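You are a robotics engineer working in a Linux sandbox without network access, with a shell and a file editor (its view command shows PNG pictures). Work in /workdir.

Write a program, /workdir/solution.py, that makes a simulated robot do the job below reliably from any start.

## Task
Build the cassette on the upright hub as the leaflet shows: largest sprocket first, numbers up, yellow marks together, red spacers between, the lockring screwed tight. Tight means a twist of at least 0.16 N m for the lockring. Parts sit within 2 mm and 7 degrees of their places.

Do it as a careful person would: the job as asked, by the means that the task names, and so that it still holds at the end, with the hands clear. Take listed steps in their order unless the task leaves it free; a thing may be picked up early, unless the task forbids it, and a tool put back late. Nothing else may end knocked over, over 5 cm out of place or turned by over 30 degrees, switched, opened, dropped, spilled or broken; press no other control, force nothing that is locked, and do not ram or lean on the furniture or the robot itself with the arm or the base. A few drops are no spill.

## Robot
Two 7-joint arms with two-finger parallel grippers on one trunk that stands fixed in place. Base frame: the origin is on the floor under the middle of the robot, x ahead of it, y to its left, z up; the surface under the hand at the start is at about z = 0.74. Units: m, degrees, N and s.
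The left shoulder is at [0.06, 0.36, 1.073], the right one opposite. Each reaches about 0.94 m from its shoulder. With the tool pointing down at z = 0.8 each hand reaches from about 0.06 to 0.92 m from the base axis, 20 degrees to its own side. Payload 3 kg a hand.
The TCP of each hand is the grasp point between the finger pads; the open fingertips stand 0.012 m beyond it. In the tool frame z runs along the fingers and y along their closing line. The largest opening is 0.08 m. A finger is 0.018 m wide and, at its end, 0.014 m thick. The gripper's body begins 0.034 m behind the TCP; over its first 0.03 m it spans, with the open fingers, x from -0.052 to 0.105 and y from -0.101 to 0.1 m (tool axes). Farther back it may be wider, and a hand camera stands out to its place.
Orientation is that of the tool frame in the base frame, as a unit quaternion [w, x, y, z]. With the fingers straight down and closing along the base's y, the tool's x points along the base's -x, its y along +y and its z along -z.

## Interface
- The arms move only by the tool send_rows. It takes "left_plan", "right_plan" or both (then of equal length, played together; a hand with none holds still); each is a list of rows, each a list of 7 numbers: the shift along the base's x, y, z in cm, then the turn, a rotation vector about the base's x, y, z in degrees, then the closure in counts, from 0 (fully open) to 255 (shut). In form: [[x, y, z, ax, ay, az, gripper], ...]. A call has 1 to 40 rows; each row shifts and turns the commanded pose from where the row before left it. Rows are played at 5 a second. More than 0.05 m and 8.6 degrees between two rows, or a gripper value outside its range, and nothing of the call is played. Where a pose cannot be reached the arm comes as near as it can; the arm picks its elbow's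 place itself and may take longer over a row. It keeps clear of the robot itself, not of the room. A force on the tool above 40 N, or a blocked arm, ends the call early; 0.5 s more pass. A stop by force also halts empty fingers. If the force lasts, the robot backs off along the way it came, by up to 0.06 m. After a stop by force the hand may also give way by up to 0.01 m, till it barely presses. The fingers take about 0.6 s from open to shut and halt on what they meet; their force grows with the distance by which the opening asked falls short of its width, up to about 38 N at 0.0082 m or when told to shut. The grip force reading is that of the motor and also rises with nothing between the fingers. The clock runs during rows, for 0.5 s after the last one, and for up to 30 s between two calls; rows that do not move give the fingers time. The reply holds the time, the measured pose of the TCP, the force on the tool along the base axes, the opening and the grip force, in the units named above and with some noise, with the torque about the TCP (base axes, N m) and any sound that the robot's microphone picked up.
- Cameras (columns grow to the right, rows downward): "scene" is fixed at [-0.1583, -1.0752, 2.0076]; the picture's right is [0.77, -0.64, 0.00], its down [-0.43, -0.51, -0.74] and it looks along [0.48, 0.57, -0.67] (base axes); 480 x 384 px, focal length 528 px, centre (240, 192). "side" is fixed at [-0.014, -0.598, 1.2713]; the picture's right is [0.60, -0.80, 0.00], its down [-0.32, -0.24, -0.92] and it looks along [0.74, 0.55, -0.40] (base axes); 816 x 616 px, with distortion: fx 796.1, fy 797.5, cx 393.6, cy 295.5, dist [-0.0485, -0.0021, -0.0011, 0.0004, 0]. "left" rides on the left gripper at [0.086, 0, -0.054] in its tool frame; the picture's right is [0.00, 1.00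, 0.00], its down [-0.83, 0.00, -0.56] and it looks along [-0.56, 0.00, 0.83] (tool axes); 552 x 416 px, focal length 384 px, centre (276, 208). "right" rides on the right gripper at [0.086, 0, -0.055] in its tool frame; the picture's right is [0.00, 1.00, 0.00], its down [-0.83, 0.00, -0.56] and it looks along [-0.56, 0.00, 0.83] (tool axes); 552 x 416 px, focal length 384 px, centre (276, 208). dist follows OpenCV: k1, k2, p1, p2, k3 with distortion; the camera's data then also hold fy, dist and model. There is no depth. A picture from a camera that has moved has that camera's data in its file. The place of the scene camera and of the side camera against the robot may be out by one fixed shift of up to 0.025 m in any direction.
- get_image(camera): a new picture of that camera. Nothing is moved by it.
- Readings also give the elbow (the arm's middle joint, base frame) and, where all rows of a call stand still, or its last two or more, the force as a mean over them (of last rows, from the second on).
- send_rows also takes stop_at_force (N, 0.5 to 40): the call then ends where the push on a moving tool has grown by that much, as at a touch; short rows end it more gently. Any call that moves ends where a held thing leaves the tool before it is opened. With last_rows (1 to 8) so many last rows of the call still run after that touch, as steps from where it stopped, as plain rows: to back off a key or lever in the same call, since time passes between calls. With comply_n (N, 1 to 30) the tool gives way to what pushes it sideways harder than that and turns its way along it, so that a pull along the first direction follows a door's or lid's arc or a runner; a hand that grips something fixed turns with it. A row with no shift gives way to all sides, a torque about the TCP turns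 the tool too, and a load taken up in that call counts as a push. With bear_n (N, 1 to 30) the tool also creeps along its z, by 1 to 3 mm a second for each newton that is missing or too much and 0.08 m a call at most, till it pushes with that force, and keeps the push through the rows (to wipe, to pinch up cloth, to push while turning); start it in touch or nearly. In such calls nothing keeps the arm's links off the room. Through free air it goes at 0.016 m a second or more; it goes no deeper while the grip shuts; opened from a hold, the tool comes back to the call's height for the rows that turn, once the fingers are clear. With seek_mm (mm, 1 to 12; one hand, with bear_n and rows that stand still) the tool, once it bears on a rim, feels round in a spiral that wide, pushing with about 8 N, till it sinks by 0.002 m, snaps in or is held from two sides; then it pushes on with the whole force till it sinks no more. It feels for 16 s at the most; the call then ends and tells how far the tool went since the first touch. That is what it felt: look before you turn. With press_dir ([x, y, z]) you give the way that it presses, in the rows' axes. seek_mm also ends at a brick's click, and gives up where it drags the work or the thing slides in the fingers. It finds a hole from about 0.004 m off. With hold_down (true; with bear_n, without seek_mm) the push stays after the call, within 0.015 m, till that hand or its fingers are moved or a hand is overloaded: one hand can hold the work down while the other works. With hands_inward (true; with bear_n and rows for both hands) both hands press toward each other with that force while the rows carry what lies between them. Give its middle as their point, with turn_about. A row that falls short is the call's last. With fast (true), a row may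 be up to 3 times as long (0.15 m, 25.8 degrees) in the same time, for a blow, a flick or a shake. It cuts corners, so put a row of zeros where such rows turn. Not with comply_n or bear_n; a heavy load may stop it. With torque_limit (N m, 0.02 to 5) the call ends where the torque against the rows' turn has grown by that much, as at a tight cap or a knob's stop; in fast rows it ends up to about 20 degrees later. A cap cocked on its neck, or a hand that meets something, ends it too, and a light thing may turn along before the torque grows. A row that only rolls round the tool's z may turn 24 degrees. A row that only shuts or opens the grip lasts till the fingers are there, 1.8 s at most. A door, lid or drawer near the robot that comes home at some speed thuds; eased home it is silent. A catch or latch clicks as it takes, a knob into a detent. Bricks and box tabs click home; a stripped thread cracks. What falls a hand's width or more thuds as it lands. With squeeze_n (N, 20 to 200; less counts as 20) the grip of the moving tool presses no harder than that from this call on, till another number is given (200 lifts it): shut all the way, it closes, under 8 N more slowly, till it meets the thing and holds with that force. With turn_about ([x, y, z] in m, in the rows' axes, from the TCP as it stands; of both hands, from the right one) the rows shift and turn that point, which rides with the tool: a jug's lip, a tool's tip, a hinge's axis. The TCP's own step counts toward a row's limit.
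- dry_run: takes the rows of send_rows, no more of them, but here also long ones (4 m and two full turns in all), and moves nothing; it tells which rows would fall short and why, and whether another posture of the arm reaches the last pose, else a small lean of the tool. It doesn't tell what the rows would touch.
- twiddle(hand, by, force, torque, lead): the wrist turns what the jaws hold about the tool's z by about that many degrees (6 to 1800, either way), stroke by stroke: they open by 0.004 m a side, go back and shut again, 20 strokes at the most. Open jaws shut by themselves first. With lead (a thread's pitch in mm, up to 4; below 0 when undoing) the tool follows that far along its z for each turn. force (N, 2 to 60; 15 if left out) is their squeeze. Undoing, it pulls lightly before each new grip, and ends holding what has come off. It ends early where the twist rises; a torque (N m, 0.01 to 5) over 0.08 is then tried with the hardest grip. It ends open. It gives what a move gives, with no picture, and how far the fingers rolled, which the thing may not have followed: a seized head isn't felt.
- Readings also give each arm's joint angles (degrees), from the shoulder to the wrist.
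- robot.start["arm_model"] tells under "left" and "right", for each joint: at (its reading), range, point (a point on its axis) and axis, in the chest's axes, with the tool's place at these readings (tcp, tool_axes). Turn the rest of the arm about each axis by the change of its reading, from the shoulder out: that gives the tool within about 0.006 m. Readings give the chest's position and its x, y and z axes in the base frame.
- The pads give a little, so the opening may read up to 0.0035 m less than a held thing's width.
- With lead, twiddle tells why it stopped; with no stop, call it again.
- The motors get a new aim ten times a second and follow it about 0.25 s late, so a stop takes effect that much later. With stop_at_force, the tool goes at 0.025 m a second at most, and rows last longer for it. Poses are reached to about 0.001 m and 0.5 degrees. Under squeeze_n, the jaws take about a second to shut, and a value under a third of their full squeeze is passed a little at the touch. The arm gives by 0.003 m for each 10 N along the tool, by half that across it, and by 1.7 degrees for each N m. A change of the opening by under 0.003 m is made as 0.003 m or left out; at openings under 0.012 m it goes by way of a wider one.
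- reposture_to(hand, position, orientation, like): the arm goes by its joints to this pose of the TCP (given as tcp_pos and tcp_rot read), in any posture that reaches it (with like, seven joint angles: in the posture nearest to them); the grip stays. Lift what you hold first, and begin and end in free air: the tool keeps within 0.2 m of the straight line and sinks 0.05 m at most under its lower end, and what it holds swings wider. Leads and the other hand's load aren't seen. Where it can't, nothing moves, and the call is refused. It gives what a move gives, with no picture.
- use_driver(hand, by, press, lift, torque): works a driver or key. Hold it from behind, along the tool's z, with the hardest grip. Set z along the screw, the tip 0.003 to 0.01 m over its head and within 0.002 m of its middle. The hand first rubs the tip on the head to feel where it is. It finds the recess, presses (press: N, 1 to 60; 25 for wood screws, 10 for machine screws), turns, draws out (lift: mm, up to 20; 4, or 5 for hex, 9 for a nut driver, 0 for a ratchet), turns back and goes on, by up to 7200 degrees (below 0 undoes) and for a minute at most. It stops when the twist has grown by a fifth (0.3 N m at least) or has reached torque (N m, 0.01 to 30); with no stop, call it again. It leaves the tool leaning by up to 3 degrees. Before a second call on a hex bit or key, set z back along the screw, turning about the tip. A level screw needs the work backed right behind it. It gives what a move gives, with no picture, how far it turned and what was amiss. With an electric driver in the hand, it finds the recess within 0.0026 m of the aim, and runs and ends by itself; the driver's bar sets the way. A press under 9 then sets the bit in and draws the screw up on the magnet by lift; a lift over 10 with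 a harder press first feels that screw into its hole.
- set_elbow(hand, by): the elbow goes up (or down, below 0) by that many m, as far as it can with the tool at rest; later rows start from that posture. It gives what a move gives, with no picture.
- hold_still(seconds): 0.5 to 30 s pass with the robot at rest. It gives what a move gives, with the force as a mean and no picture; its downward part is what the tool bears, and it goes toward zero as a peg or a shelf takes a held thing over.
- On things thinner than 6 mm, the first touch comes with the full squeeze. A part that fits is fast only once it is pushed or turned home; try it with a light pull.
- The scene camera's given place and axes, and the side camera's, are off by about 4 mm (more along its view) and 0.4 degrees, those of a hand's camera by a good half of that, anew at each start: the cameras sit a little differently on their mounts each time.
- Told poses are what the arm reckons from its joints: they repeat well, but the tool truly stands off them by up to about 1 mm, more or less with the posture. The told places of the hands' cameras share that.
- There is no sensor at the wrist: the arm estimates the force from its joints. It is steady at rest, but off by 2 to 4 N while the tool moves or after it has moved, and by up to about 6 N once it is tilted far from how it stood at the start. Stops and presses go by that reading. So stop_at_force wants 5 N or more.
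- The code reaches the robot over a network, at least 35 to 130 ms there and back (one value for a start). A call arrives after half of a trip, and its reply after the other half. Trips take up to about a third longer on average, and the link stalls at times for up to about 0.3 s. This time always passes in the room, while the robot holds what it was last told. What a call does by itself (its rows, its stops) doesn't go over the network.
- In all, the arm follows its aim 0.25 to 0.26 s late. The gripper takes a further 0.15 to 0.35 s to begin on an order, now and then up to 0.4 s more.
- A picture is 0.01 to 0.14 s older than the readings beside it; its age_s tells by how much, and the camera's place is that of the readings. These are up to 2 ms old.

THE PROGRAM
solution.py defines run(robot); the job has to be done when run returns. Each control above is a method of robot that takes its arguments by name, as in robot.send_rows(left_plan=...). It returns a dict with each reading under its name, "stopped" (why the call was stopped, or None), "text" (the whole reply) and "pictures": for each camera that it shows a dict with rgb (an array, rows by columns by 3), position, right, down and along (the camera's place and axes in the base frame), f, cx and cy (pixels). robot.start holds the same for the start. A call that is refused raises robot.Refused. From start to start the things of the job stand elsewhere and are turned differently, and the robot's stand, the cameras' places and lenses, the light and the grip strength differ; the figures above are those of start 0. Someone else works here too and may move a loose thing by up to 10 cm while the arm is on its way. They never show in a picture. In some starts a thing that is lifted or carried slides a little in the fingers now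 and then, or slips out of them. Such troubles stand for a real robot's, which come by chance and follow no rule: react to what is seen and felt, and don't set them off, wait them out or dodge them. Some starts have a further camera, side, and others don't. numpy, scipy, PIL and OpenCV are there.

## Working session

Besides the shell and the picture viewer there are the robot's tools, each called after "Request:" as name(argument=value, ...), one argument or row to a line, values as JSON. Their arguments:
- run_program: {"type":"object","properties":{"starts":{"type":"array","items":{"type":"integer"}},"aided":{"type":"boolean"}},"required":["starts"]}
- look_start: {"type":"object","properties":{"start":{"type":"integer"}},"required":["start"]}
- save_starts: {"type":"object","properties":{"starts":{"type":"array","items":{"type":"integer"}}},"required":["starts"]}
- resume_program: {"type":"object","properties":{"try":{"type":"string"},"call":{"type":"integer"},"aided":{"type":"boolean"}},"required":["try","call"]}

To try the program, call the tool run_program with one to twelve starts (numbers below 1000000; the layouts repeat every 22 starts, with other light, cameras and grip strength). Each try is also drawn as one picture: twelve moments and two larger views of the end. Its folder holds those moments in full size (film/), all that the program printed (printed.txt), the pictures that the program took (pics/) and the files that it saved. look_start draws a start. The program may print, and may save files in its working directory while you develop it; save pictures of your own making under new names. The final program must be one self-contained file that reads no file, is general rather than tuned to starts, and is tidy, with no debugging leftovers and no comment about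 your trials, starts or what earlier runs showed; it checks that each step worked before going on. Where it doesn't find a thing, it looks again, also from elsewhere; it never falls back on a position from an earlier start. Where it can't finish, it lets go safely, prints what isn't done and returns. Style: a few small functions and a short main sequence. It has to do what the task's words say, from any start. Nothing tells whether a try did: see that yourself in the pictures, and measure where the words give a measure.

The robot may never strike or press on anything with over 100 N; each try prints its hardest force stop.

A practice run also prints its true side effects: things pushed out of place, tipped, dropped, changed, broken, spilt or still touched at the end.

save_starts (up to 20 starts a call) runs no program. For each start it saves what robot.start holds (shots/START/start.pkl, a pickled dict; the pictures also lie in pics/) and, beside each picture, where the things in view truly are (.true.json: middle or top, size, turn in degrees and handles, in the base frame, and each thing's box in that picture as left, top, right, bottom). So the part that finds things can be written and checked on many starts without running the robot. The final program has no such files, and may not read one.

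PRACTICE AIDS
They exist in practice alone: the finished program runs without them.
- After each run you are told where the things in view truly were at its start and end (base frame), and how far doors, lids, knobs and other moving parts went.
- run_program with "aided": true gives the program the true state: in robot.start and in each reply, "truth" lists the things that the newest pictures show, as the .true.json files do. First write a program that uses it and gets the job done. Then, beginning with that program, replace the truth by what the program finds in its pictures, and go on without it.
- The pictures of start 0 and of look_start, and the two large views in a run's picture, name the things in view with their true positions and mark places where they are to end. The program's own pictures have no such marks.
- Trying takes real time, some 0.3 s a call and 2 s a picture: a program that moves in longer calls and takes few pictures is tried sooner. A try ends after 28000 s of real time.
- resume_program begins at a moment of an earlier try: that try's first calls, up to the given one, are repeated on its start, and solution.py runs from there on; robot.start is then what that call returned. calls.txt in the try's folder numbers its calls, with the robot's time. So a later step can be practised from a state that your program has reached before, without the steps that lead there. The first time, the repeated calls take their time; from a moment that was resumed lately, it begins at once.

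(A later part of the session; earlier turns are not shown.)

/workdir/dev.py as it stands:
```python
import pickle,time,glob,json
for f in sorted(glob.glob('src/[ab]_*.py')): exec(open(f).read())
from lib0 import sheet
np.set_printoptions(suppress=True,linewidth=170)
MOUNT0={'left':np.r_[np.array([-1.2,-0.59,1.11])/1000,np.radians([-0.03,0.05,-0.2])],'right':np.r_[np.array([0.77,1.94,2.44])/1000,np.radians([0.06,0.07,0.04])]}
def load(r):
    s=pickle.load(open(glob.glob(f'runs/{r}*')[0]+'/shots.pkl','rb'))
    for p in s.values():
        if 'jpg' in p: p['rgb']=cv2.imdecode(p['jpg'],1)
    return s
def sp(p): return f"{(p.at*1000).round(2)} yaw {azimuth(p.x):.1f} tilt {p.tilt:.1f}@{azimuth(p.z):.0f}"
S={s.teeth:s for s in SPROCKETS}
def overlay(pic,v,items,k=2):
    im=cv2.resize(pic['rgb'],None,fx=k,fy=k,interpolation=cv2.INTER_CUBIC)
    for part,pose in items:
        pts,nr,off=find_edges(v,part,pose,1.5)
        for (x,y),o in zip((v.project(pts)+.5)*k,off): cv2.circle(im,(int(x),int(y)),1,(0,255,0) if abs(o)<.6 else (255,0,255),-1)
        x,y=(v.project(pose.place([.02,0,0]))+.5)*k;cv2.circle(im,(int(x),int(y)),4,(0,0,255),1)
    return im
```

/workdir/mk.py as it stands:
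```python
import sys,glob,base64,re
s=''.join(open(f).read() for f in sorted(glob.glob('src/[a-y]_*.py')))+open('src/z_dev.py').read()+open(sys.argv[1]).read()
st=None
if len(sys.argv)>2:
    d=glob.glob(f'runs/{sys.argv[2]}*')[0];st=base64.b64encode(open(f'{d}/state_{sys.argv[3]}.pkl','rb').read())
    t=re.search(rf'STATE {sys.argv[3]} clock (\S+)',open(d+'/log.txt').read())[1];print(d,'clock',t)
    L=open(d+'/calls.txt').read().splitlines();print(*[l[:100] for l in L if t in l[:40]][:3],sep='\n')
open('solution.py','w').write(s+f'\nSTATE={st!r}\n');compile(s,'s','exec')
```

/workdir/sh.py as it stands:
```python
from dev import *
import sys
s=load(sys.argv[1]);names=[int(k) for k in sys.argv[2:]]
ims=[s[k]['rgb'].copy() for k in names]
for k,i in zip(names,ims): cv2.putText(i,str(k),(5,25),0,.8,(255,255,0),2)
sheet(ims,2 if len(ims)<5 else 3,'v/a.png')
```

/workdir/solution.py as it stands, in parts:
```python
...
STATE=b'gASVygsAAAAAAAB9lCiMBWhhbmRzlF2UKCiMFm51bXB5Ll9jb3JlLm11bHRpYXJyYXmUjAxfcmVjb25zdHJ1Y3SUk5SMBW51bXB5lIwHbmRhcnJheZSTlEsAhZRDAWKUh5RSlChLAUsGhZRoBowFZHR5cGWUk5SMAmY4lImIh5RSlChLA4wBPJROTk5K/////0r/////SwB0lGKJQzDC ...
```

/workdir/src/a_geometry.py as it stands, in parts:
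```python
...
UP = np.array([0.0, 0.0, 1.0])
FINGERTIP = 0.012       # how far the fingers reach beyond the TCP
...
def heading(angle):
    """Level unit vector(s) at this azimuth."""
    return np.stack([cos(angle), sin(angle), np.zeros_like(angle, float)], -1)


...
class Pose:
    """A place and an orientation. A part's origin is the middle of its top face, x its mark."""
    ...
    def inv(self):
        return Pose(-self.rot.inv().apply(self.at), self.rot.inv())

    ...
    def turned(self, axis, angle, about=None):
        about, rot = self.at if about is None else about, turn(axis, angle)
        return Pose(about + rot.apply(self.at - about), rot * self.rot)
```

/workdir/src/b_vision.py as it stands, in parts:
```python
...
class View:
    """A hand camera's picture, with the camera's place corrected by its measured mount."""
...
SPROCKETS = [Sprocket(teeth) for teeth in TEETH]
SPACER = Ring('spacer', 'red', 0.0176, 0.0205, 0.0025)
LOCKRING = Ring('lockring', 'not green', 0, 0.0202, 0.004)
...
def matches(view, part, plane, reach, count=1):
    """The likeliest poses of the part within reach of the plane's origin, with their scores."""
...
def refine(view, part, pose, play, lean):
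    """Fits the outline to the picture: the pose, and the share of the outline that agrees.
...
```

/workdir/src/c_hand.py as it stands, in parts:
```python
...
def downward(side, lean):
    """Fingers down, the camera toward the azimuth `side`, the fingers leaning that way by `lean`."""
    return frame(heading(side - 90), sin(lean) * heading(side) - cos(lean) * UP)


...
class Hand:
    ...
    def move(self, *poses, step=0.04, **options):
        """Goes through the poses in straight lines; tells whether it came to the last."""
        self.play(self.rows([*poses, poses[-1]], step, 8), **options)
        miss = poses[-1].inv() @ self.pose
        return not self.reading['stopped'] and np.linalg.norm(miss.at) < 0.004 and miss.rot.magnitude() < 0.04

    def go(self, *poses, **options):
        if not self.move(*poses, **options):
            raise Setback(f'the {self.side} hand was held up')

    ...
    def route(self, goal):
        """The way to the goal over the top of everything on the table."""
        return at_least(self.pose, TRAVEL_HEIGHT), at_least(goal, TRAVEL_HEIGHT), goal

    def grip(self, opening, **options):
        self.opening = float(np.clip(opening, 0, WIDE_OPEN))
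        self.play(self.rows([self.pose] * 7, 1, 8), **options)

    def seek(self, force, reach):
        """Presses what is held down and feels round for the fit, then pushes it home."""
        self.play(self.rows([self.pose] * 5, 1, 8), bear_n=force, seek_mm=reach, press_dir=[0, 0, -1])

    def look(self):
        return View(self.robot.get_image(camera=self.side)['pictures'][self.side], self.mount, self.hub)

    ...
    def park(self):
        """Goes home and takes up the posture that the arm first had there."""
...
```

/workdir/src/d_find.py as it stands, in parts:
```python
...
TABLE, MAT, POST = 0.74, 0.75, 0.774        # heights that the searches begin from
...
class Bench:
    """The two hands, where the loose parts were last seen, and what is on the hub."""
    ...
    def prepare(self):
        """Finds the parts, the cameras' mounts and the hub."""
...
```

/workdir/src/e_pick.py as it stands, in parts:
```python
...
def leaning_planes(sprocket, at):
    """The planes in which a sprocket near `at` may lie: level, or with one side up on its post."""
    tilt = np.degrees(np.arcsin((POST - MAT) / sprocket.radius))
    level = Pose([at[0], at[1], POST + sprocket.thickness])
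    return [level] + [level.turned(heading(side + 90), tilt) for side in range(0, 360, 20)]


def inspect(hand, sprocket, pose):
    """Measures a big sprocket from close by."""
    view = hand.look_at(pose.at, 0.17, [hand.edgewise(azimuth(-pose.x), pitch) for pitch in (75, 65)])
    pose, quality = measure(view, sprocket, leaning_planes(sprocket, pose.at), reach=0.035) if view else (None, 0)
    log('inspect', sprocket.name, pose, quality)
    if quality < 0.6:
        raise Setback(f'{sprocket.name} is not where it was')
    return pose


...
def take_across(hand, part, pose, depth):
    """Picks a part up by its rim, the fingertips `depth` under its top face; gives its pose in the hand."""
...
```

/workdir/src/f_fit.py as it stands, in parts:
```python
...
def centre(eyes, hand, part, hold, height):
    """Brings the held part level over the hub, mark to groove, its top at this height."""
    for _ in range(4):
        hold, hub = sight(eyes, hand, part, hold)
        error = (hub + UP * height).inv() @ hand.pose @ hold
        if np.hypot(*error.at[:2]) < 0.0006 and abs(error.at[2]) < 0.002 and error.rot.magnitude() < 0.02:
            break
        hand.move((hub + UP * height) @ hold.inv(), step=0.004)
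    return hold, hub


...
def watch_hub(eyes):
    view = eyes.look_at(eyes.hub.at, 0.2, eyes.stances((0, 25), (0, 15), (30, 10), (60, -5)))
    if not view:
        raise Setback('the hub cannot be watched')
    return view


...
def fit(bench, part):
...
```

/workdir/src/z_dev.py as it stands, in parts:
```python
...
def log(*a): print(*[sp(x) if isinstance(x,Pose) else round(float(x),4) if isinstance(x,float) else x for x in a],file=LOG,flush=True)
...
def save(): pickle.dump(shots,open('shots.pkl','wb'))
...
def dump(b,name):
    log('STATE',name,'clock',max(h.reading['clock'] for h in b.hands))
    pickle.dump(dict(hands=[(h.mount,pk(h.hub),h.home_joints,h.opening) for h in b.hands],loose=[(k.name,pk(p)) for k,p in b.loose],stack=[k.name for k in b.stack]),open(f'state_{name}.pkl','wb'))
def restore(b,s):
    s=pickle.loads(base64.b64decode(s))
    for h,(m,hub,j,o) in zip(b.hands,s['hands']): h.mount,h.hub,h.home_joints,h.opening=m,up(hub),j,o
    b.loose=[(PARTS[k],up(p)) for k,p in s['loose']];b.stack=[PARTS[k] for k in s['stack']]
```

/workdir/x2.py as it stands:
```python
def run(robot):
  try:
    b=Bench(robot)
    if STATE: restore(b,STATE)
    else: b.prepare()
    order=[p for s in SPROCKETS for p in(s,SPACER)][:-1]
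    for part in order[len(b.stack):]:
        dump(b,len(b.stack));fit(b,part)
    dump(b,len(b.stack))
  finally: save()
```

Request:
resume_program(
  try="017_start0",
  call=147,
)

```text
start 0: the program crashed; ended at 557 s after 251 calls; force stops 0; side effects: none; picture: runs/018_start0/film.png
truly, at the start (base frame, m): cassette sprocket middle [0.845, 0.318, 0.775], turned -73.0 degrees; cassette sprocket middle [0.832, 0.158, 0.775], turned -73.0 degrees; cassette sprocket middle [0.722, 0.355, 0.775], turned -93.0 degrees; cassette sprocket middle [0.714, 0.25, 0.775], turned -109.0 degrees; cassette sprocket middle [0.706, 0.138, 0.775], turned -126.0 degrees; spacer ring middle [0.624, 0.357, 0.775], turned -94.0 degrees; spacer ring middle [0.618, 0.282, 0.775], turned -94.0 degrees; spacer ring middle [0.613, 0.208, 0.775], turned -94.0 degrees; spacer ring middle [0.607, 0.133, 0.775], turned -94.0 degrees; cassette sprocket middle [0.817, -0.209, 0.775], turned -99.0 degrees; cassette sprocket middle [0.816, -0.369, 0.775], turned -97.0 degrees; cassette sprocket middle [0.686, -0.218, 0.775], turned -122.0 degrees; cassette sprocket middle [0.691, -0.358, 0.775], turned -122.0 degrees; spacer ring middle [0.595, -0.175, 0.775], turned -90.0 degrees; spacer ring middle [0.594, -0.25, 0.775], turned -90.0 degrees; spacer ring middle [0.593, -0.325, 0.775], turned -90.0 degrees
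truly, at the end (base frame, m): cassette sprocket middle [0.768, -0.015, 0.865], turned -91.0 degrees; cassette sprocket middle [0.768, -0.015, 0.878], turned -91.0 degrees; cassette sprocket middle [0.722, 0.355, 0.775], turned -93.0 degrees; cassette sprocket middle [0.714, 0.25, 0.775], turned -109.0 degrees; cassette sprocket middle [0.706, 0.138, 0.775], turned -126.0 degrees; spacer ring middle [0.768, -0.015, 0.867], turned -94.0 degrees; spacer ring middle [0.768, -0.015, 0.876], turned -82.0 degrees; spacer ring middle [0.768, -0.015, 0.871], turned -94.0 degrees; spacer ring middle [0.768, -0.015, 0.88], turned -94.0 degrees; cassette sprocket middle [0.768, -0.015, 0.874], turned -90.0 degrees; cassette sprocket middle [0.769, -0.015, 0.869], turned -90.0 degrees; cassette sprocket middle [0.693, -0.222, 0.773], turned -119.0 degrees; cassette sprocket middle [0.691, -0.358, 0.775], turned -122.0 degrees; spacer ring middle [0.595, -0.175, 0.775], turned -90.0 degrees; spacer ring middle [0.594, -0.25, 0.775], turned -90.0 degrees; spacer ring middle [0.593, -0.325, 0.775], turned -90.0 degrees
Traceback (most recent call last):
  File "solution.py", line 813, in run
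    dump(b,len(b.stack));fit(b,part)
                         ~~~^^^^^^^^
  File "solution.py", line 771, in fit
    put_on_by_faces(bench, hand, part, take_by_faces(hand, part, item[1]))
                                       ~~~~~~~~~~~~~^^^^^^^^^^^^^^^^^^^^^
  File "solution.py", line 613, in take_by_faces
    pose = inspect(hand, sprocket, pose)
  File "solution.py", line 567, in inspect
    raise Setback(f'{sprocket.name} is not where it was')
<run_path>.Setback: sprocket 20 is not where it was
```

```bash
cd /workdir && cat runs/018_start0/log.txt | sed 's/ axle \[.*moved/ moved/'; n=$(grep -o '\[[0-9]*\]' runs/018_start0/log.txt | tail -1 | tr -d '[]'); python sh.py 018 $((n-3)) $((n-2)) $((n-1)) $n
```

```text
STATE 1 clock 224.7
===== spacer left
grip spacer side 126 lean -0.0
[0]take spacer [624.15 356.75 777.87] yaw -179.9 tilt 0.4@22 0.8417
  miss [-0.05  0.25  0.53]
  width 0.0399
[1]  sight rel [ 0.72 -1.31  6.35] yaw -0.1 tilt 0.6 -124 0.8 moved [-0.36  0.12 -0.63]
[2]  sight rel [ 0.07 -0.32  1.23] yaw -0.0 tilt 0.9 134 0.72 moved [-0.34  0.47 -0.22]
  reached [-0.01  0.07 -5.28] release -0.0319
[3]SEAT spacer [ 0.68 -0.09 -0.48] yaw 0.0 tilt 0.8 -52 0.96
STATE 2 clock 256.4
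===== sprocket 26 right
[4]inspect sprocket 26 [ 816.33 -368.53  775.46] yaw 173.1 tilt 0.3@-38 1.0
[5]inspect sprocket 26 [ 822.76 -369.06  774.64] yaw 173.1 tilt 24.9@-7 1.0
[62.0, 44.4, -30.7, 104.7, -131.3, 50.9, 80.2]
[6][7]  sight rel [ 1.39 -2.12 12.05] yaw -0.3 tilt 0.2 51 0.91 moved [-1.04  1.94 -0.07]
[8]  sight rel [ 0.1  -0.28  1.15] yaw -0.4 tilt 0.3 31 0.85 moved [ 0.16 -0.15  0.71]
[9]  sight rel [-0.05  0.21 -6.44] yaw 0.2 tilt 0.3 159 0.79 moved [-0.06 -0.16  0.08]
  reached [ 0.05 -0.21 -6.44] release -0.0166
[10]SEAT sprocket 26 [-0.06 -0.06  0.41] yaw -0.0 tilt 0.2 -27 0.76
STATE 3 clock 320.0
===== spacer left
grip spacer side -14 lean 3.0
[11]take spacer [613.65 207.22 778.38] yaw -179.9 tilt 1.0@164 0.825
  miss [-0.28 -0.24  0.23]
  width 0.0395
[12]  sight rel [-0.25 -0.29  5.79] yaw -0.0 tilt 0.6 -23 0.62 moved [ 0.    0.28 -1.24]
[13]  sight rel [ 0.93 -0.12  1.64] yaw -0.0 tilt 0.1 71 0.67 moved [0.02 0.47 0.1 ]
[14]  sight rel [-0.63 -0.25  1.59] yaw -0.1 tilt 0.6 100 0.62 moved [-0.02 -0.4   0.11]
[15]  sight rel [-0.06  0.64  1.67] yaw -0.1 tilt 0.4 -67 0.65 moved [ 0.32 -0.17 -0.2 ]
  reached [ 0.51  0.   -5.33] release -0.0271
[16]SEAT spacer [-0.73  0.24 -0.2 ] yaw -0.0 tilt 1.4 164 0.98
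STATE 4 clock 352.8
===== sprocket 24 right
[17]inspect sprocket 24 [ 816.96 -208.42  775.93] yaw 171.3 tilt 0.3@-45 1.0
[18]inspect sprocket 24 [ 823.81 -209.49  774.42] yaw 172.7 tilt 26.9@-8 1.0
[44.3, 40.4, -10.4, 105.0, -135.3, 59.1, 71.2]
[19][20]  sight rel [ 0.56 -2.01 12.23] yaw -0.6 tilt 0.2 84 0.76 moved [-0.58  1.45  0.52]
[21]  sight rel [-0.15 -0.09  1.79] yaw -0.1 tilt 0.3 -116 0.71 moved [-0.23  0.3   0.23]
[22]  sight rel [-0.35 -0.   -7.05] yaw -0.1 tilt 0.2 -101 0.68 moved [ 0.41 -0.31 -0.24]
  reached [ 0.46 -0.13 -7.05] release -0.0123
[23]SEAT sprocket 24 [-0.32  0.05  0.29] yaw 0.2 tilt 0.4 -80 0.64
STATE 5 clock 416.4
===== spacer left
grip spacer side -14 lean 3.0
[24]take spacer [619.26 281.91 778.16] yaw -179.9 tilt 0.7@-175 0.7917
  miss [-0.39  0.17  0.75]
  width 0.0372
[25]  sight rel [-2.92  0.35  4.27] yaw -0.2 tilt 1.1 -24 0.59 moved [ 2.55 -0.12 -2.13]
[26]  sight rel [-0.06  0.35  1.12] yaw 0.3 tilt 1.0 100 0.55 moved [ 0.3  -0.08 -0.52]
  reached [ 0.56 -0.09 -6.17] release -0.0228
[27]SEAT spacer [-0.95  0.51 -0.65] yaw 0.0 tilt 1.5 149 0.95
STATE 6 clock 446.8
===== sprocket 22 left
[28]inspect sprocket 22 [833.08 158.22 776.4 ] yaw -162.9 tilt 0.1@-46 1.0
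[29]inspect sprocket 22 [840.14 160.24 774.98] yaw -163.1 tilt 28.8@18 0.9964
[47.2, 43.0, -12.2, 100.6, -133.1, 57.1, 70.1]
[30][31]  sight rel [-0.19  2.34 12.09] yaw -0.2 tilt 0.4 -19 0.66 moved [ 0.09 -2.16  0.17]
[32]  sight rel [-0.38 -0.24 -0.1 ] yaw -0.2 tilt 0.6 21 0.68 moved [ 0.43 -0.2  -0.34]
[33]  sight rel [ 0.17 -0.03 -5.66] yaw 0.3 tilt 0.3 -83 0.68 moved [ 0.02  0.07 -0.23]
  reached [-0.18  0.05 -5.65] release -0.008
[34]SEAT sprocket 22 [-0.    0.02  0.35] yaw 0.1 tilt 0.8 -11 0.73
STATE 7 clock 509.8
===== spacer left
grip spacer side -14 lean 3.0
[35]take spacer [607.47 132.48 778.07] yaw -179.9 tilt 0.2@48 0.7833
  miss [-0.7  -0.4   0.64]
  width 0.0395
[36]  sight rel [ 0.75 -0.7   4.52] yaw -0.3 tilt 1.7 5 0.62 moved [-0.32  0.62 -1.49]
[37]  sight rel [0.23 0.06 2.54] yaw -0.1 tilt 0.5 138 0.61 moved [ 0.01 -0.    0.1 ]
  reached [ 0.27  0.11 -5.97] release -0.0185
[38]SEAT spacer [-0.54  0.22 -0.19] yaw -0.0 tilt 1.7 164 0.98
STATE 8 clock 538.5
===== sprocket 20 right
[39]inspect sprocket 20 [ 685.86 -217.7   775.96] yaw 147.6 tilt 0.2@-53 1.0
[40]inspect sprocket 20 [ 690.12 -219.58  771.53] yaw 127.5 tilt 32.8@-38 0.2794
```

View /workdir/v/a.png

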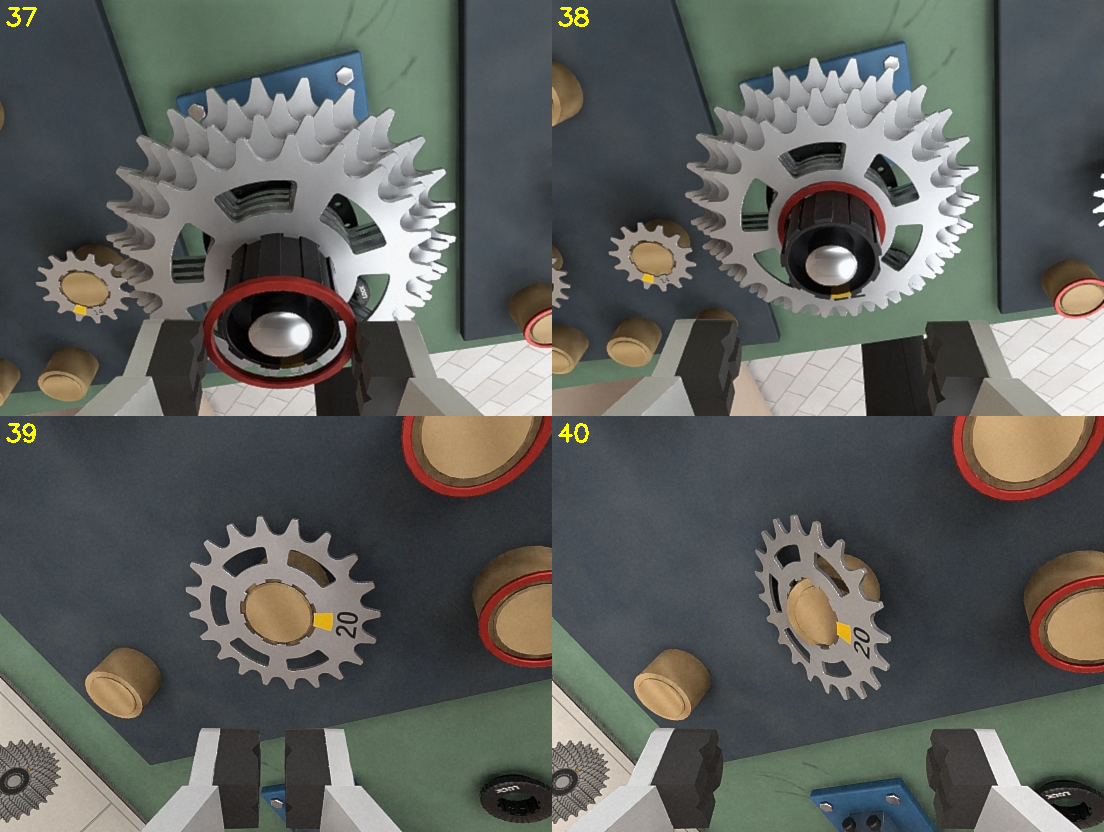

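```bash
cd /workdir && cat > t6.py <<'E'
from dev import *
for f in 'cde':exec(open(glob.glob(f'src/{f}_*.py')[0]).read())
s=load('018');v=View(s[40],s[40]['mount']);P=S[20];at=np.array([.68586,-.2177,.776])
for tilt in(30,34,38,42):
  for side in(-52,-42,-32,-22,-12):
    pl=Pose(at).turned(heading(side+90),tilt);sc,g=matches(v,P,pl,.035)[0];p,q=refine(v,P,g,.003,4)
    print(tilt,side,round(sc,1),sp(g),'->',sp(p),round(q,2))
E
python t6.py
```

```text
30 -52 7.0 [ 698.82 -221.37  769.72] yaw 150.0 tilt 30.0@-52 -> [ 697.07 -221.54  770.74] yaw 148.7 tilt 33.1@-38 0.26
30 -42 8.7 [ 693.99 -219.92  771.65] yaw 153.4 tilt 30.0@-42 -> [ 692.54 -220.76  773.5 ] yaw 150.5 tilt 32.0@-29 1.0
30 -32 19.7 [ 692.91 -220.11  771.81] yaw 150.4 tilt 30.0@-32 -> [ 692.54 -220.76  773.5 ] yaw 150.5 tilt 32.0@-29 1.0
30 -22 10.6 [ 694.01 -213.36  772.58] yaw 160.5 tilt 30.0@-22 -> [ 692.53 -215.34  775.87] yaw 161.5 tilt 31.3@-20 0.39
30 -12 7.2 [ 699.89 -214.28  768.49] yaw 165.3 tilt 30.0@-12 -> [ 697.71 -218.09  771.62] yaw 169.8 tilt 33.6@-18 0.29
34 -52 7.0 [ 686.05 -225.66  771.69] yaw 116.3 tilt 34.0@-52 -> [ 685.51 -227.02  773.66] yaw 117.5 tilt 36.0@-50 0.21
34 -42 10.1 [ 688.24 -221.14  773.26] yaw 128.5 tilt 34.0@-42 -> [ 691.01 -218.78  770.18] yaw 127.7 tilt 32.5@-39 0.29
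34 -32 16.7 [ 693.52 -219.86  770.84] yaw 152.8 tilt 34.0@-32 -> [ 692.54 -220.76  773.5 ] yaw 150.5 tilt 32.0@-29 1.0
34 -22 8.2 [ 688.36 -218.5   774.24] yaw 133.7 tilt 34.0@-22 -> [ 689.89 -218.52  773.17] yaw 133.0 tilt 34.4@-20 0.2
34 -12 6.6 [ 687.85 -232.48  772.62] yaw 113.7 tilt 34.0@-12 -> [ 691.35 -230.63  768.45] yaw 114.0 tilt 34.0@-11 0.17
38 -52 6.7 [ 687.69 -225.21  770.5 ] yaw 118.0 tilt 38.0@-52 -> [ 685.88 -226.94  774.14] yaw 117.3 tilt 36.9@-48 0.2
38 -42 8.5 [ 688.09 -221.    772.98] yaw 130.3 tilt 38.0@-42 -> [ 690.42 -217.81  768.54] yaw 127.7 tilt 36.2@-41 0.22
38 -32 8.6 [ 691.14 -215.25  773.52] yaw 162.3 tilt 38.0@-32 -> [ 689.12 -215.21  776.2 ] yaw 163.6 tilt 37.7@-29 0.2
38 -22 7.8 [ 687.42 -218.52  774.63] yaw 155.4 tilt 38.0@-22 -> [ 688.54 -218.43  774.24] yaw 155.2 tilt 36.2@-20 0.27
38 -12 5.9 [ 685.56 -224.64  775.1 ] yaw 123.2 tilt 38.0@-12 -> [ 692.13 -221.14  766.29] yaw 125.0 tilt 35.8@-15 0.21
42 -52 6.4 [ 705.9  -225.64  759.26] yaw 1.6 tilt 42.0@-52 -> [ 705.89 -226.67  758.95] yaw 2.9 tilt 46.0@-57 0.16
42 -42 6.9 [ 702.48 -224.75  760.63] yaw 6.4 tilt 42.0@-42 -> [ 700.03 -225.93  764.53] yaw 4.2 tilt 40.7@-42 0.23
42 -32 6.9 [ 687.73 -221.99  772.52] yaw 128.2 tilt 42.0@-32 -> [ 687.18 -221.82  774.23] yaw 127.5 tilt 38.3@-34 0.21
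42 -22 6.4 [ 684.63 -222.61  775.37] yaw 127.3 tilt 42.0@-22 -> [ 688.37 -220.63  771.26] yaw 127.4 tilt 40.7@-21 0.18
42 -12 5.6 [ 674.65 -216.51  786.1 ] yaw 11.8 tilt 42.0@-12 -> [ 674.46 -217.72  790.81] yaw 10.0 tilt 43.9@-14 0.14
```

```bash
cd /workdir && python - <<'E'
p='src/e_pick.py';s=open(p).read()
s=s.replace("""    tilt = np.degrees(np.arcsin((POST - MAT) / sprocket.radius))
    level = Pose([at[0], at[1], POST + sprocket.thickness])
    return [level] + [level.turned(heading(side + 90), tilt) for side in range(0, 360, 20)]""","""    tilt = np.degrees(np.arcsin((POST - MAT - 0.0013) / sprocket.radius))
    flat = Pose([at[0], at[1], POST + sprocket.thickness])
    return [flat] + [flat.turned(heading(side + 90), tilt) + UP * 0.002 for side in range(0, 360, 6)]""")
s=s.replace("for pitch in (75, 65)])","for pitch in (90, 80, 70, 60)])")
open(p,'w').write(s)
p='src/f_fit.py';s=open(p).read()
s=s.replace("np.hypot(*error.at[:2]) < 0.0006","np.hypot(*error.at[:2]) < 0.0007");open(p,'w').write(s)
E
python mk.py x2.py 018 8
```

```text
runs/018_start0 clock 538.5
384 538.5 s send_rows
```

Request:
resume_program(
  try="018_start0",
  call=384,
)

```text
start 0: the program crashed; ended at 571 s after 22 calls; force stops 0; side effects: cog is still touched; cog does not stay where it was left; picture: runs/019_start0/film.png
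truly, at the start (base frame, m): cassette sprocket middle [0.845, 0.318, 0.775], turned -73.0 degrees; cassette sprocket middle [0.832, 0.158, 0.775], turned -73.0 degrees; cassette sprocket middle [0.722, 0.355, 0.775], turned -93.0 degrees; cassette sprocket middle [0.714, 0.25, 0.775], turned -109.0 degrees; cassette sprocket middle [0.706, 0.138, 0.775], turned -126.0 degrees; spacer ring middle [0.624, 0.357, 0.775], turned -94.0 degrees; spacer ring middle [0.618, 0.282, 0.775], turned -94.0 degrees; spacer ring middle [0.613, 0.208, 0.775], turned -94.0 degrees; spacer ring middle [0.607, 0.133, 0.775], turned -94.0 degrees; cassette sprocket middle [0.817, -0.209, 0.775], turned -99.0 degrees; cassette sprocket middle [0.816, -0.369, 0.775], turned -97.0 degrees; cassette sprocket middle [0.686, -0.218, 0.775], turned -122.0 degrees; cassette sprocket middle [0.691, -0.358, 0.775], turned -122.0 degrees; spacer ring middle [0.595, -0.175, 0.775], turned -90.0 degrees; spacer ring middle [0.594, -0.25, 0.775], turned -90.0 degrees; spacer ring middle [0.593, -0.325, 0.775], turned -90.0 degrees
truly, at the end (base frame, m): cassette sprocket middle [0.768, -0.015, 0.865], turned -91.0 degrees; cassette sprocket middle [0.768, -0.015, 0.898], turned -90.0 degrees; cassette sprocket middle [0.722, 0.355, 0.775], turned -93.0 degrees; cassette sprocket middle [0.714, 0.25, 0.775], turned -109.0 degrees; cassette sprocket middle [0.706, 0.138, 0.775], turned -126.0 degrees; spacer ring middle [0.768, -0.015, 0.867], turned -94.0 degrees; spacer ring middle [0.772, -0.015, 0.894], turned -76.0 degrees; spacer ring middle [0.768, -0.015, 0.871], turned -94.0 degrees; spacer ring middle [0.781, -0.012, 0.902], turned -108.0 degrees; cassette sprocket middle [0.768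, -0.015, 0.874], turned -90.0 degrees; cassette sprocket middle [0.768, -0.015, 0.869], turned -90.0 degrees; cassette sprocket middle [0.776, -0.016, 0.922], turned -91.0 degrees; cassette sprocket middle [0.691, -0.358, 0.775], turned -122.0 degrees; spacer ring middle [0.595, -0.175, 0.775], turned -90.0 degrees; spacer ring middle [0.594, -0.25, 0.775], turned -90.0 degrees; spacer ring middle [0.593, -0.325, 0.775], turned -90.0 degrees
Traceback (most recent call last):
  File "solution.py", line 813, in run
    dump(b,len(b.stack));fit(b,part)
                         ~~~^^^^^^^^
  File "solution.py", line 771, in fit
    put_on_by_faces(bench, hand, part, take_by_faces(hand, part, item[1]))
    ~~~~~~~~~~~~~~~^^^^^^^^^^^^^^^^^^^^^^^^^^^^^^^^^^^^^^^^^^^^^^^^^^^^^^^
  File "solution.py", line 729, in put_on_by_faces
    hand.go(*hand.route(goal))
    ~~~~~~~^^^^^^^^^^^^^^^^^^^
  File "solution.py", line 358, in go
    raise Setback(f'the {self.side} hand was held up')
<run_path>.Setback: the right hand was held up
```

```bash
cd /workdir && cat runs/019_start0/log.txt | sed 's/ axle \[.*moved/ moved/'; tail -22 runs/019_start0/calls.txt; ls runs/019_start0/film
```

```text
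STATE 8 clock 531.4
===== sprocket 20 right
[0]inspect sprocket 20 [ 685.79 -217.54  775.89] yaw 147.6 tilt 0.2@-54 1.0
[1]inspect sprocket 20 [ 692.71 -221.06  774.36] yaw 149.5 tilt 31.9@-30 1.0
   right t=570.5 [727.8 -16.6 930.2] F[1.9, -5.9, -1.4] w0.0   stopped in row 7 (right hand): the held thing left the tool
385 531.4 s dry_run
386 535.0 s send_rows
387 535.0 s get_image
388 537.3 s send_rows
389 539.1 s send_rows
390 540.5 s send_rows
391 542.0 s send_rows
392 543.4 s send_rows
393 544.8 s send_rows
394 546.9 s send_rows
395 547.9 s send_rows
396 548.0 s dry_run
397 550.7 s send_rows
398 550.8 s get_image
399 553.3 s send_rows
400 555.3 s send_rows
401 557.9 s send_rows
402 561.6 s send_rows
403 563.2 s send_rows
404 565.4 s send_rows
405 568.5 s reposture_to
406 570.5 s send_rows
00_219s.png
01_245s.png
02_259s.png
03_290s.png
04_325s.png
05_342s.png
06_382s.png
07_402s.png
08_448s.png
09_499s.png
10_526s.png
11_571s.png
```

View /workdir/runs/019_start0/film.png

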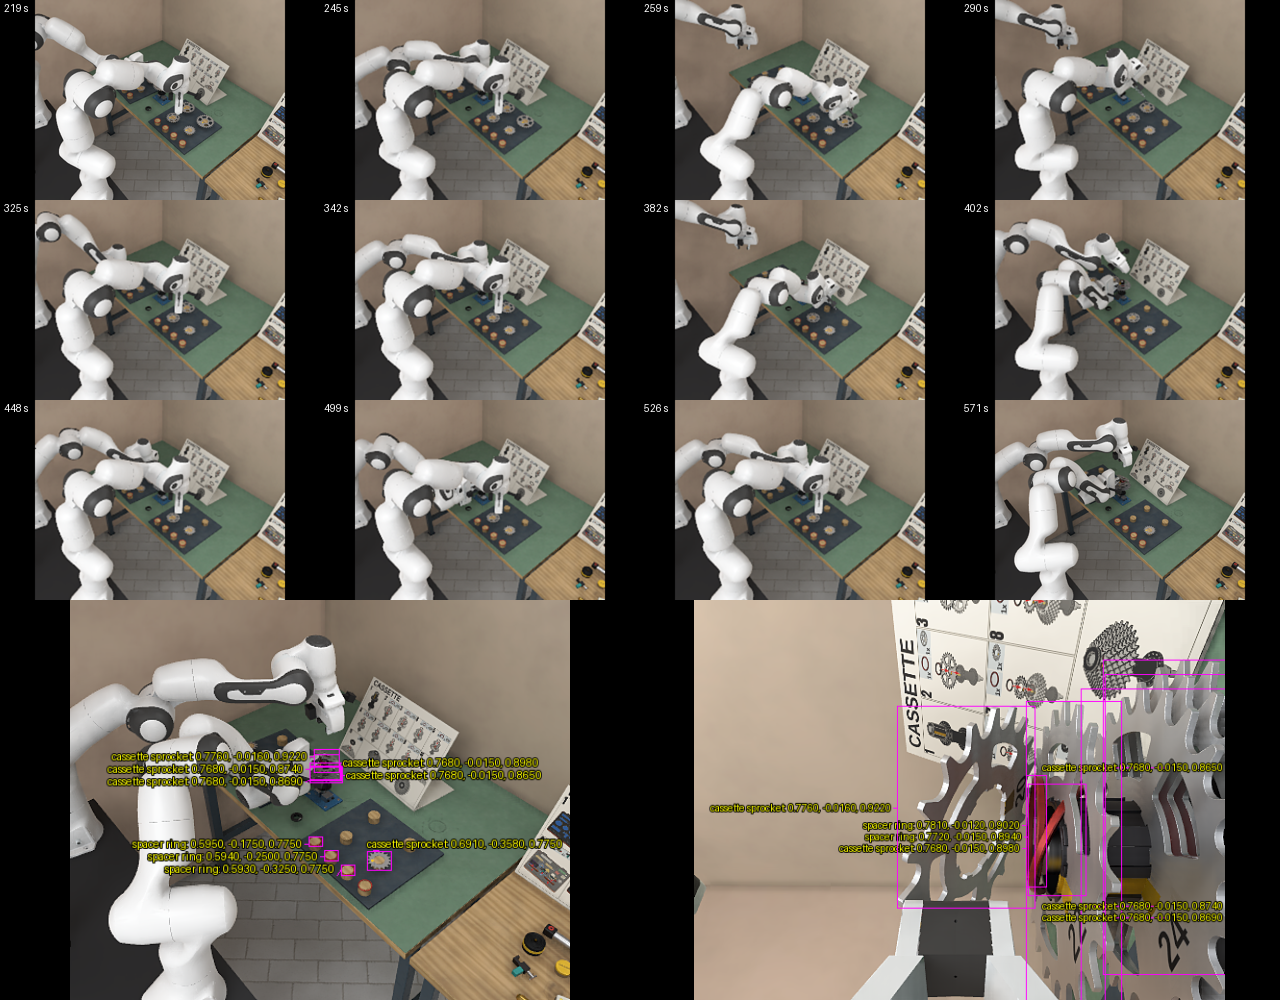

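```bash
cd /workdir && cat > x3.py <<'E'
def tw(hand,**k):
    r=hand.reading=hand.robot.twiddle(hand=hand.side,**k);t=r['text']
    log('TW',k,hand.pose,r[hand.side+'_joint angles'][6],hand.width,r['clock'],'|',r['stopped'],'|',t.split('chest axes')[1][60:700].replace('\n',' '))
def run(robot):
  global VERBOSE
  try:
    b=Bench(robot);b.prepare()
    pose=[p for k,p in b.loose if k is LOCKRING][0]
    hand=b.hands[int(b.hands[0].hub.at[1]<0)];hub=hand.hub
    hold=take_across(hand,LOCKRING,pose,.003)
    hand.go(*hand.route((hub+UP*.013)@hold.inv()));hand.look();dump(b,'a')
    VERBOSE=True
    hand.move((hub+UP*.008)@hold.inv(),step=.002)
    hand.move((hub+UP*.000)@hold.inv(),step=.001,stop_at_force=6);log('ring',hub.inv()@hand.pose@hold);hand.look()
    hand.seek(6,3);log('ring',hub.inv()@hand.pose@hold);hand.look()
    ring=hand.pose@hold
    hand.grip(.05);hand.go(hand.pose+UP*.03);hand.look()
    goal=Pose(np.r_[hub.at[:2],ring.at[2]+FINGERTIP-.003],downward(120*hand.outward,0))
    hand.go(goal+UP*.03,goal,step=.01);hand.look();dump(b,'b')
    for k in range(5):
        tw(hand,by=360,force=20,torque=.25,lead=1);hand.look()
    hand.grip(.05);hand.go(hand.pose+UP*.05);hand.look();watch_hub(hand);hand.park()
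  finally: save()
E
python mk.py x3.py
```

```text
(no output)
```

Request:
run_program(
  starts=[2],
)

```text
start 2: the program ran to its end; ended at 344 s after 143 calls; force stops 0; side effects: none; picture: runs/020_start2/film.png
truly, at the start (base frame, m): cassette sprocket middle [0.861, 0.32, 0.775], turned -65.0 degrees; cassette sprocket middle [0.87, 0.16, 0.775], turned -65.0 degrees; cassette sprocket middle [0.734, 0.341, 0.775], turned -86.0 degrees; cassette sprocket middle [0.74, 0.235, 0.775], turned -102.0 degrees; cassette sprocket middle [0.747, 0.123, 0.775], turned -118.0 degrees; spacer ring middle [0.637, 0.329, 0.775], turned -87.0 degrees; spacer ring middle [0.641, 0.255, 0.775], turned -87.0 degrees; spacer ring middle [0.645, 0.18, 0.775], turned -87.0 degrees; spacer ring middle [0.65, 0.105, 0.775], turned -87.0 degrees; cassette sprocket middle [0.848, -0.207, 0.775], turned -107.0 degrees; cassette sprocket middle [0.823, -0.365, 0.775], turned -105.0 degrees; cassette sprocket middle [0.717, -0.197, 0.775], turned -131.0 degrees; cassette sprocket middle [0.701, -0.336, 0.775], turned -130.0 degrees; spacer ring middle [0.633, -0.14, 0.775], turned -99.0 degrees; spacer ring middle [0.621, -0.215, 0.775], turned -99.0 degrees; spacer ring middle [0.61, -0.289, 0.775], turned -99.0 degrees
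truly, at the end (base frame, m): cassette sprocket middle [0.861, 0.32, 0.775], turned -65.0 degrees; cassette sprocket middle [0.87, 0.16, 0.775], turned -65.0 degrees; cassette sprocket middle [0.734, 0.341, 0.775], turned -86.0 degrees; cassette sprocket middle [0.74, 0.235, 0.775], turned -102.0 degrees; cassette sprocket middle [0.747, 0.123, 0.775], turned -118.0 degrees; spacer ring middle [0.637, 0.329, 0.775], turned -87.0 degrees; spacer ring middle [0.641, 0.255, 0.775], turned -87.0 degrees; spacer ring middle [0.645, 0.18, 0.775], turned -87.0 degrees; spacer ring middle [0.65, 0.105, 0.775], turned -87.0 degrees; cassette sprocket middle [0.848, -0.207, 0.775], turned -107.0 degrees; cassette sprocket middle [0.823, -0.365, 0.775], turned -105.0 degrees; cassette sprocket middle [0.717, -0.197, 0.775], turned -131.0 degrees; cassette sprocket middle [0.701, -0.336, 0.775], turned -130.0 degrees; spacer ring middle [0.633, -0.14, 0.775], turned -99.0 degrees; spacer ring middle [0.621, -0.215, 0.775], turned -99.0 degrees; spacer ring middle [0.61, -0.289, 0.775], turned -99.0 degrees
```

```bash
cd /workdir && grep -a 'lockring\|hub \|calib' runs/020_start2/log.txt | head -8; sed -n '/grip lockring/,$p' runs/020_start2/log.txt; n=$(grep -o '\[[0-9]*\]' runs/020_start2/log.txt | tail -1 | tr -d '[]'); python sh.py 020 $((n-12)) $((n-11)) $((n-9)) $((n-7)) $((n-6)) $((n-4)) $((n-2)) $((n-1)) $n
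```

```text
lockring [668.7  -42.05 748.37] yaw -0.0 tilt 2.6@-96 1.0
[8][9][10][11][12][13][14][15]calibrate left 8 [-1.25  1.62  3.45] [0.   0.12 0.66] [0.21 0.74] [740.4  234.76 775.97]
hub [768.49 -14.7  902.42] yaw 179.9 tilt 0.0@0
[20][21][22][23][24][25][26][27][28]calibrate right 9 [1.23 0.8  4.79] [-0.35  0.09 -0.24] [0.16 0.59] [ 701.16 -334.75  776.2 ]
hub [767.61 -13.96 902.34] yaw 179.6 tilt 0.0@0
grip lockring side -154 lean -9.0
[33]take lockring [670.9  -37.18 748.22] yaw 179.5 tilt 4.5@16 0.7
grip lockring side -154 lean -9.0
[33]take lockring [670.9  -37.18 748.22] yaw 179.5 tilt 4.5@16 0.7
  miss [ 0.06 -0.17 -0.39]
  width 0.0391
[34]STATE a clock 167.7
   right t=169.2 [766.2 -15.1 919.6] F[-0.2, 0.5, -1.9] w0.0391   
   right t=171.4 [766.7 -15.  916.7] F[-1.4, -0.1, -1.4] w0.0389   stopped in row 9 (right hand): the force on the tool changed by as much as was asked
ring [-0.62  0.28  5.49] yaw 0.0 tilt 0.2@171
[35]   right t=173.7 [767.8 -14.8 916.6] F[-1.2, -0.4, -0.3] w0.0389 SEEK [0.0013, 0.0002, 0.0] stopped in row 5 (right hand): it sank and bears again, or is held from two sides
ring [-1.71  0.09  5.39] yaw 0.5 tilt 0.2@-140
[36]   right t=176.0 [767.8 -14.8 916.6] F[-0.9, 0.0, -1.0] w0.0498   
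   right t=177.0 [767.9 -14.7 946.1] F[-0.5, -0.4, -2.1] w0.0498   
[37]   right t=179.7 [767.2 -14.2 917.4] F[-0.9, 0.6, -0.3] w0.0498   
[38]STATE b clock 179.7
TW {'by': 360, 'force': 20, 'torque': 0.25, 'lead': 1} [767.7 -15.2 916.4] yaw -120.2 tilt 179.5@-164 -33.3 0.0598 210.3 | None | s rolled: 360.0 strokes: 4
[39]TW {'by': 360, 'force': 20, 'torque': 0.25, 'lead': 1} [768.2 -14.6 915.6] yaw -120.7 tilt 179.5@-164 -31.5 0.0588 241.0 | None | s rolled: 360.0 strokes: 4
[40]TW {'by': 360, 'force': 20, 'torque': 0.25, 'lead': 1} [768.  -15.  914.8] yaw -121.2 tilt 179.0@-157 -30.3 0.0588 271.3 | None | s rolled: 360.0 strokes: 4
[41]TW {'by': 360, 'force': 20, 'torque': 0.25, 'lead': 1} [768.1 -15.2 913.4] yaw -121.8 tilt 178.8@-168 -29.6 0.0588 301.9 | None | s rolled: 360.0 strokes: 4
[42]TW {'by': 360, 'force': 20, 'torque': 0.25, 'lead': 1} [767.8 -15.3 912.6] yaw -121.8 tilt 179.0@-171 -29.4 0.0598 332.5 | None | s rolled: 360.0 strokes: 4
[43]   right t=335.0 [767.8 -15.3 912.6] F[0.1, 0.0, -0.9] w0.05   
   right t=336.2 [767.6 -15.4 962.7] F[0.2, 0.1, -0.5] w0.05   
[44]   right t=340.7 [ 743.6  -13.8 1015.2] F[-1.1, -1.2, -2.1] w0.05   
[45]   right t=343.8 [ 579.6 -359.8 1049.5] F[-0.9, 1.4, -0.3] w0.05   
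```

View /workdir/v/a.png

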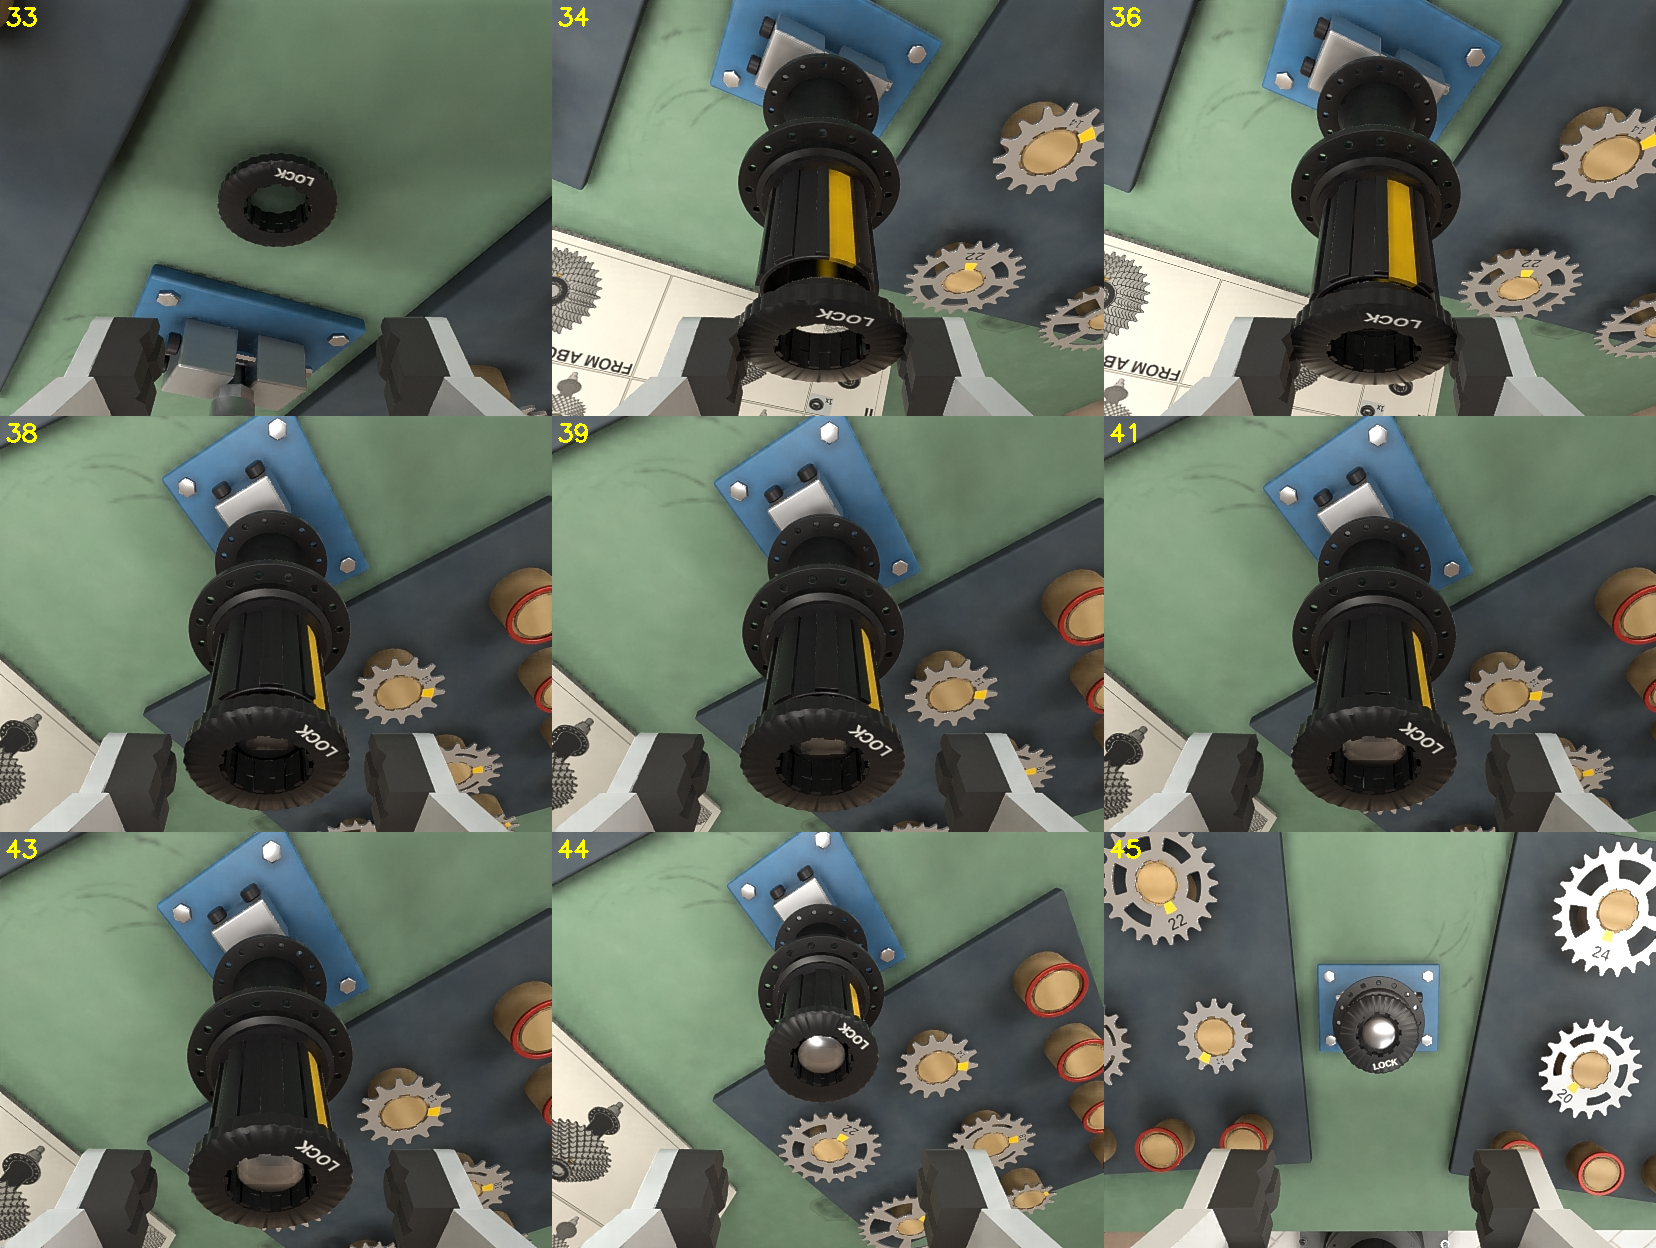

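```bash
cd /workdir && cat > x2.py <<'E'
def tw(hand,**k):
    r=hand.reading=hand.robot.twiddle(hand=hand.side,**k);t=r['text']
    log('TW',k,hand.pose,r[hand.side+'_joint angles'][6],hand.width,r['clock'],'|',r['stopped'],'|',{k:v for k,v in r.items() if not k.startswith(('left','right','text','chest'))})
def lock(b):
    global VERBOSE
    pose=[p for k,p in b.loose if k is LOCKRING][0]
    hand=b.hands[int(b.hands[0].hub.at[1]<0)];hub=hand.hub
    hold=take_across(hand,LOCKRING,pose,.003)
    hand.go(*hand.route((hub+UP*.013)@hold.inv()));hand.look()
    VERBOSE=True
    hand.move((hub+UP*.008)@hold.inv(),step=.002)
    hand.move((hub+UP*.000)@hold.inv(),step=.001,stop_at_force=6);log('ring',hub.inv()@hand.pose@hold);hand.look()
    ring=hand.pose@hold
    hand.grip(.05);hand.go(hand.pose+UP*.03);hand.look()
    goal=Pose(np.r_[hub.at[:2],ring.at[2]+FINGERTIP-.003],downward(120*hand.outward,0))
    hand.go(goal+UP*.03,goal,step=.01);hand.look()
    for k in range(3):
        tw(hand,by=1080,force=20,torque=.25,lead=1);hand.look()
    hand.grip(.05);hand.go(hand.pose+UP*.05);hand.look();watch_hub(hand);hand.park()
def run(robot):
  try:
    b=Bench(robot)
    if STATE: restore(b,STATE)
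    else: b.prepare()
    order=[p for s in SPROCKETS for p in(s,SPACER)][:-1]
    for part in order[len(b.stack):]:
        dump(b,len(b.stack));fit(b,part)
    dump(b,len(b.stack));lock(b)
  finally: save()
E
python mk.py x2.py
```

```text
(no output)
```

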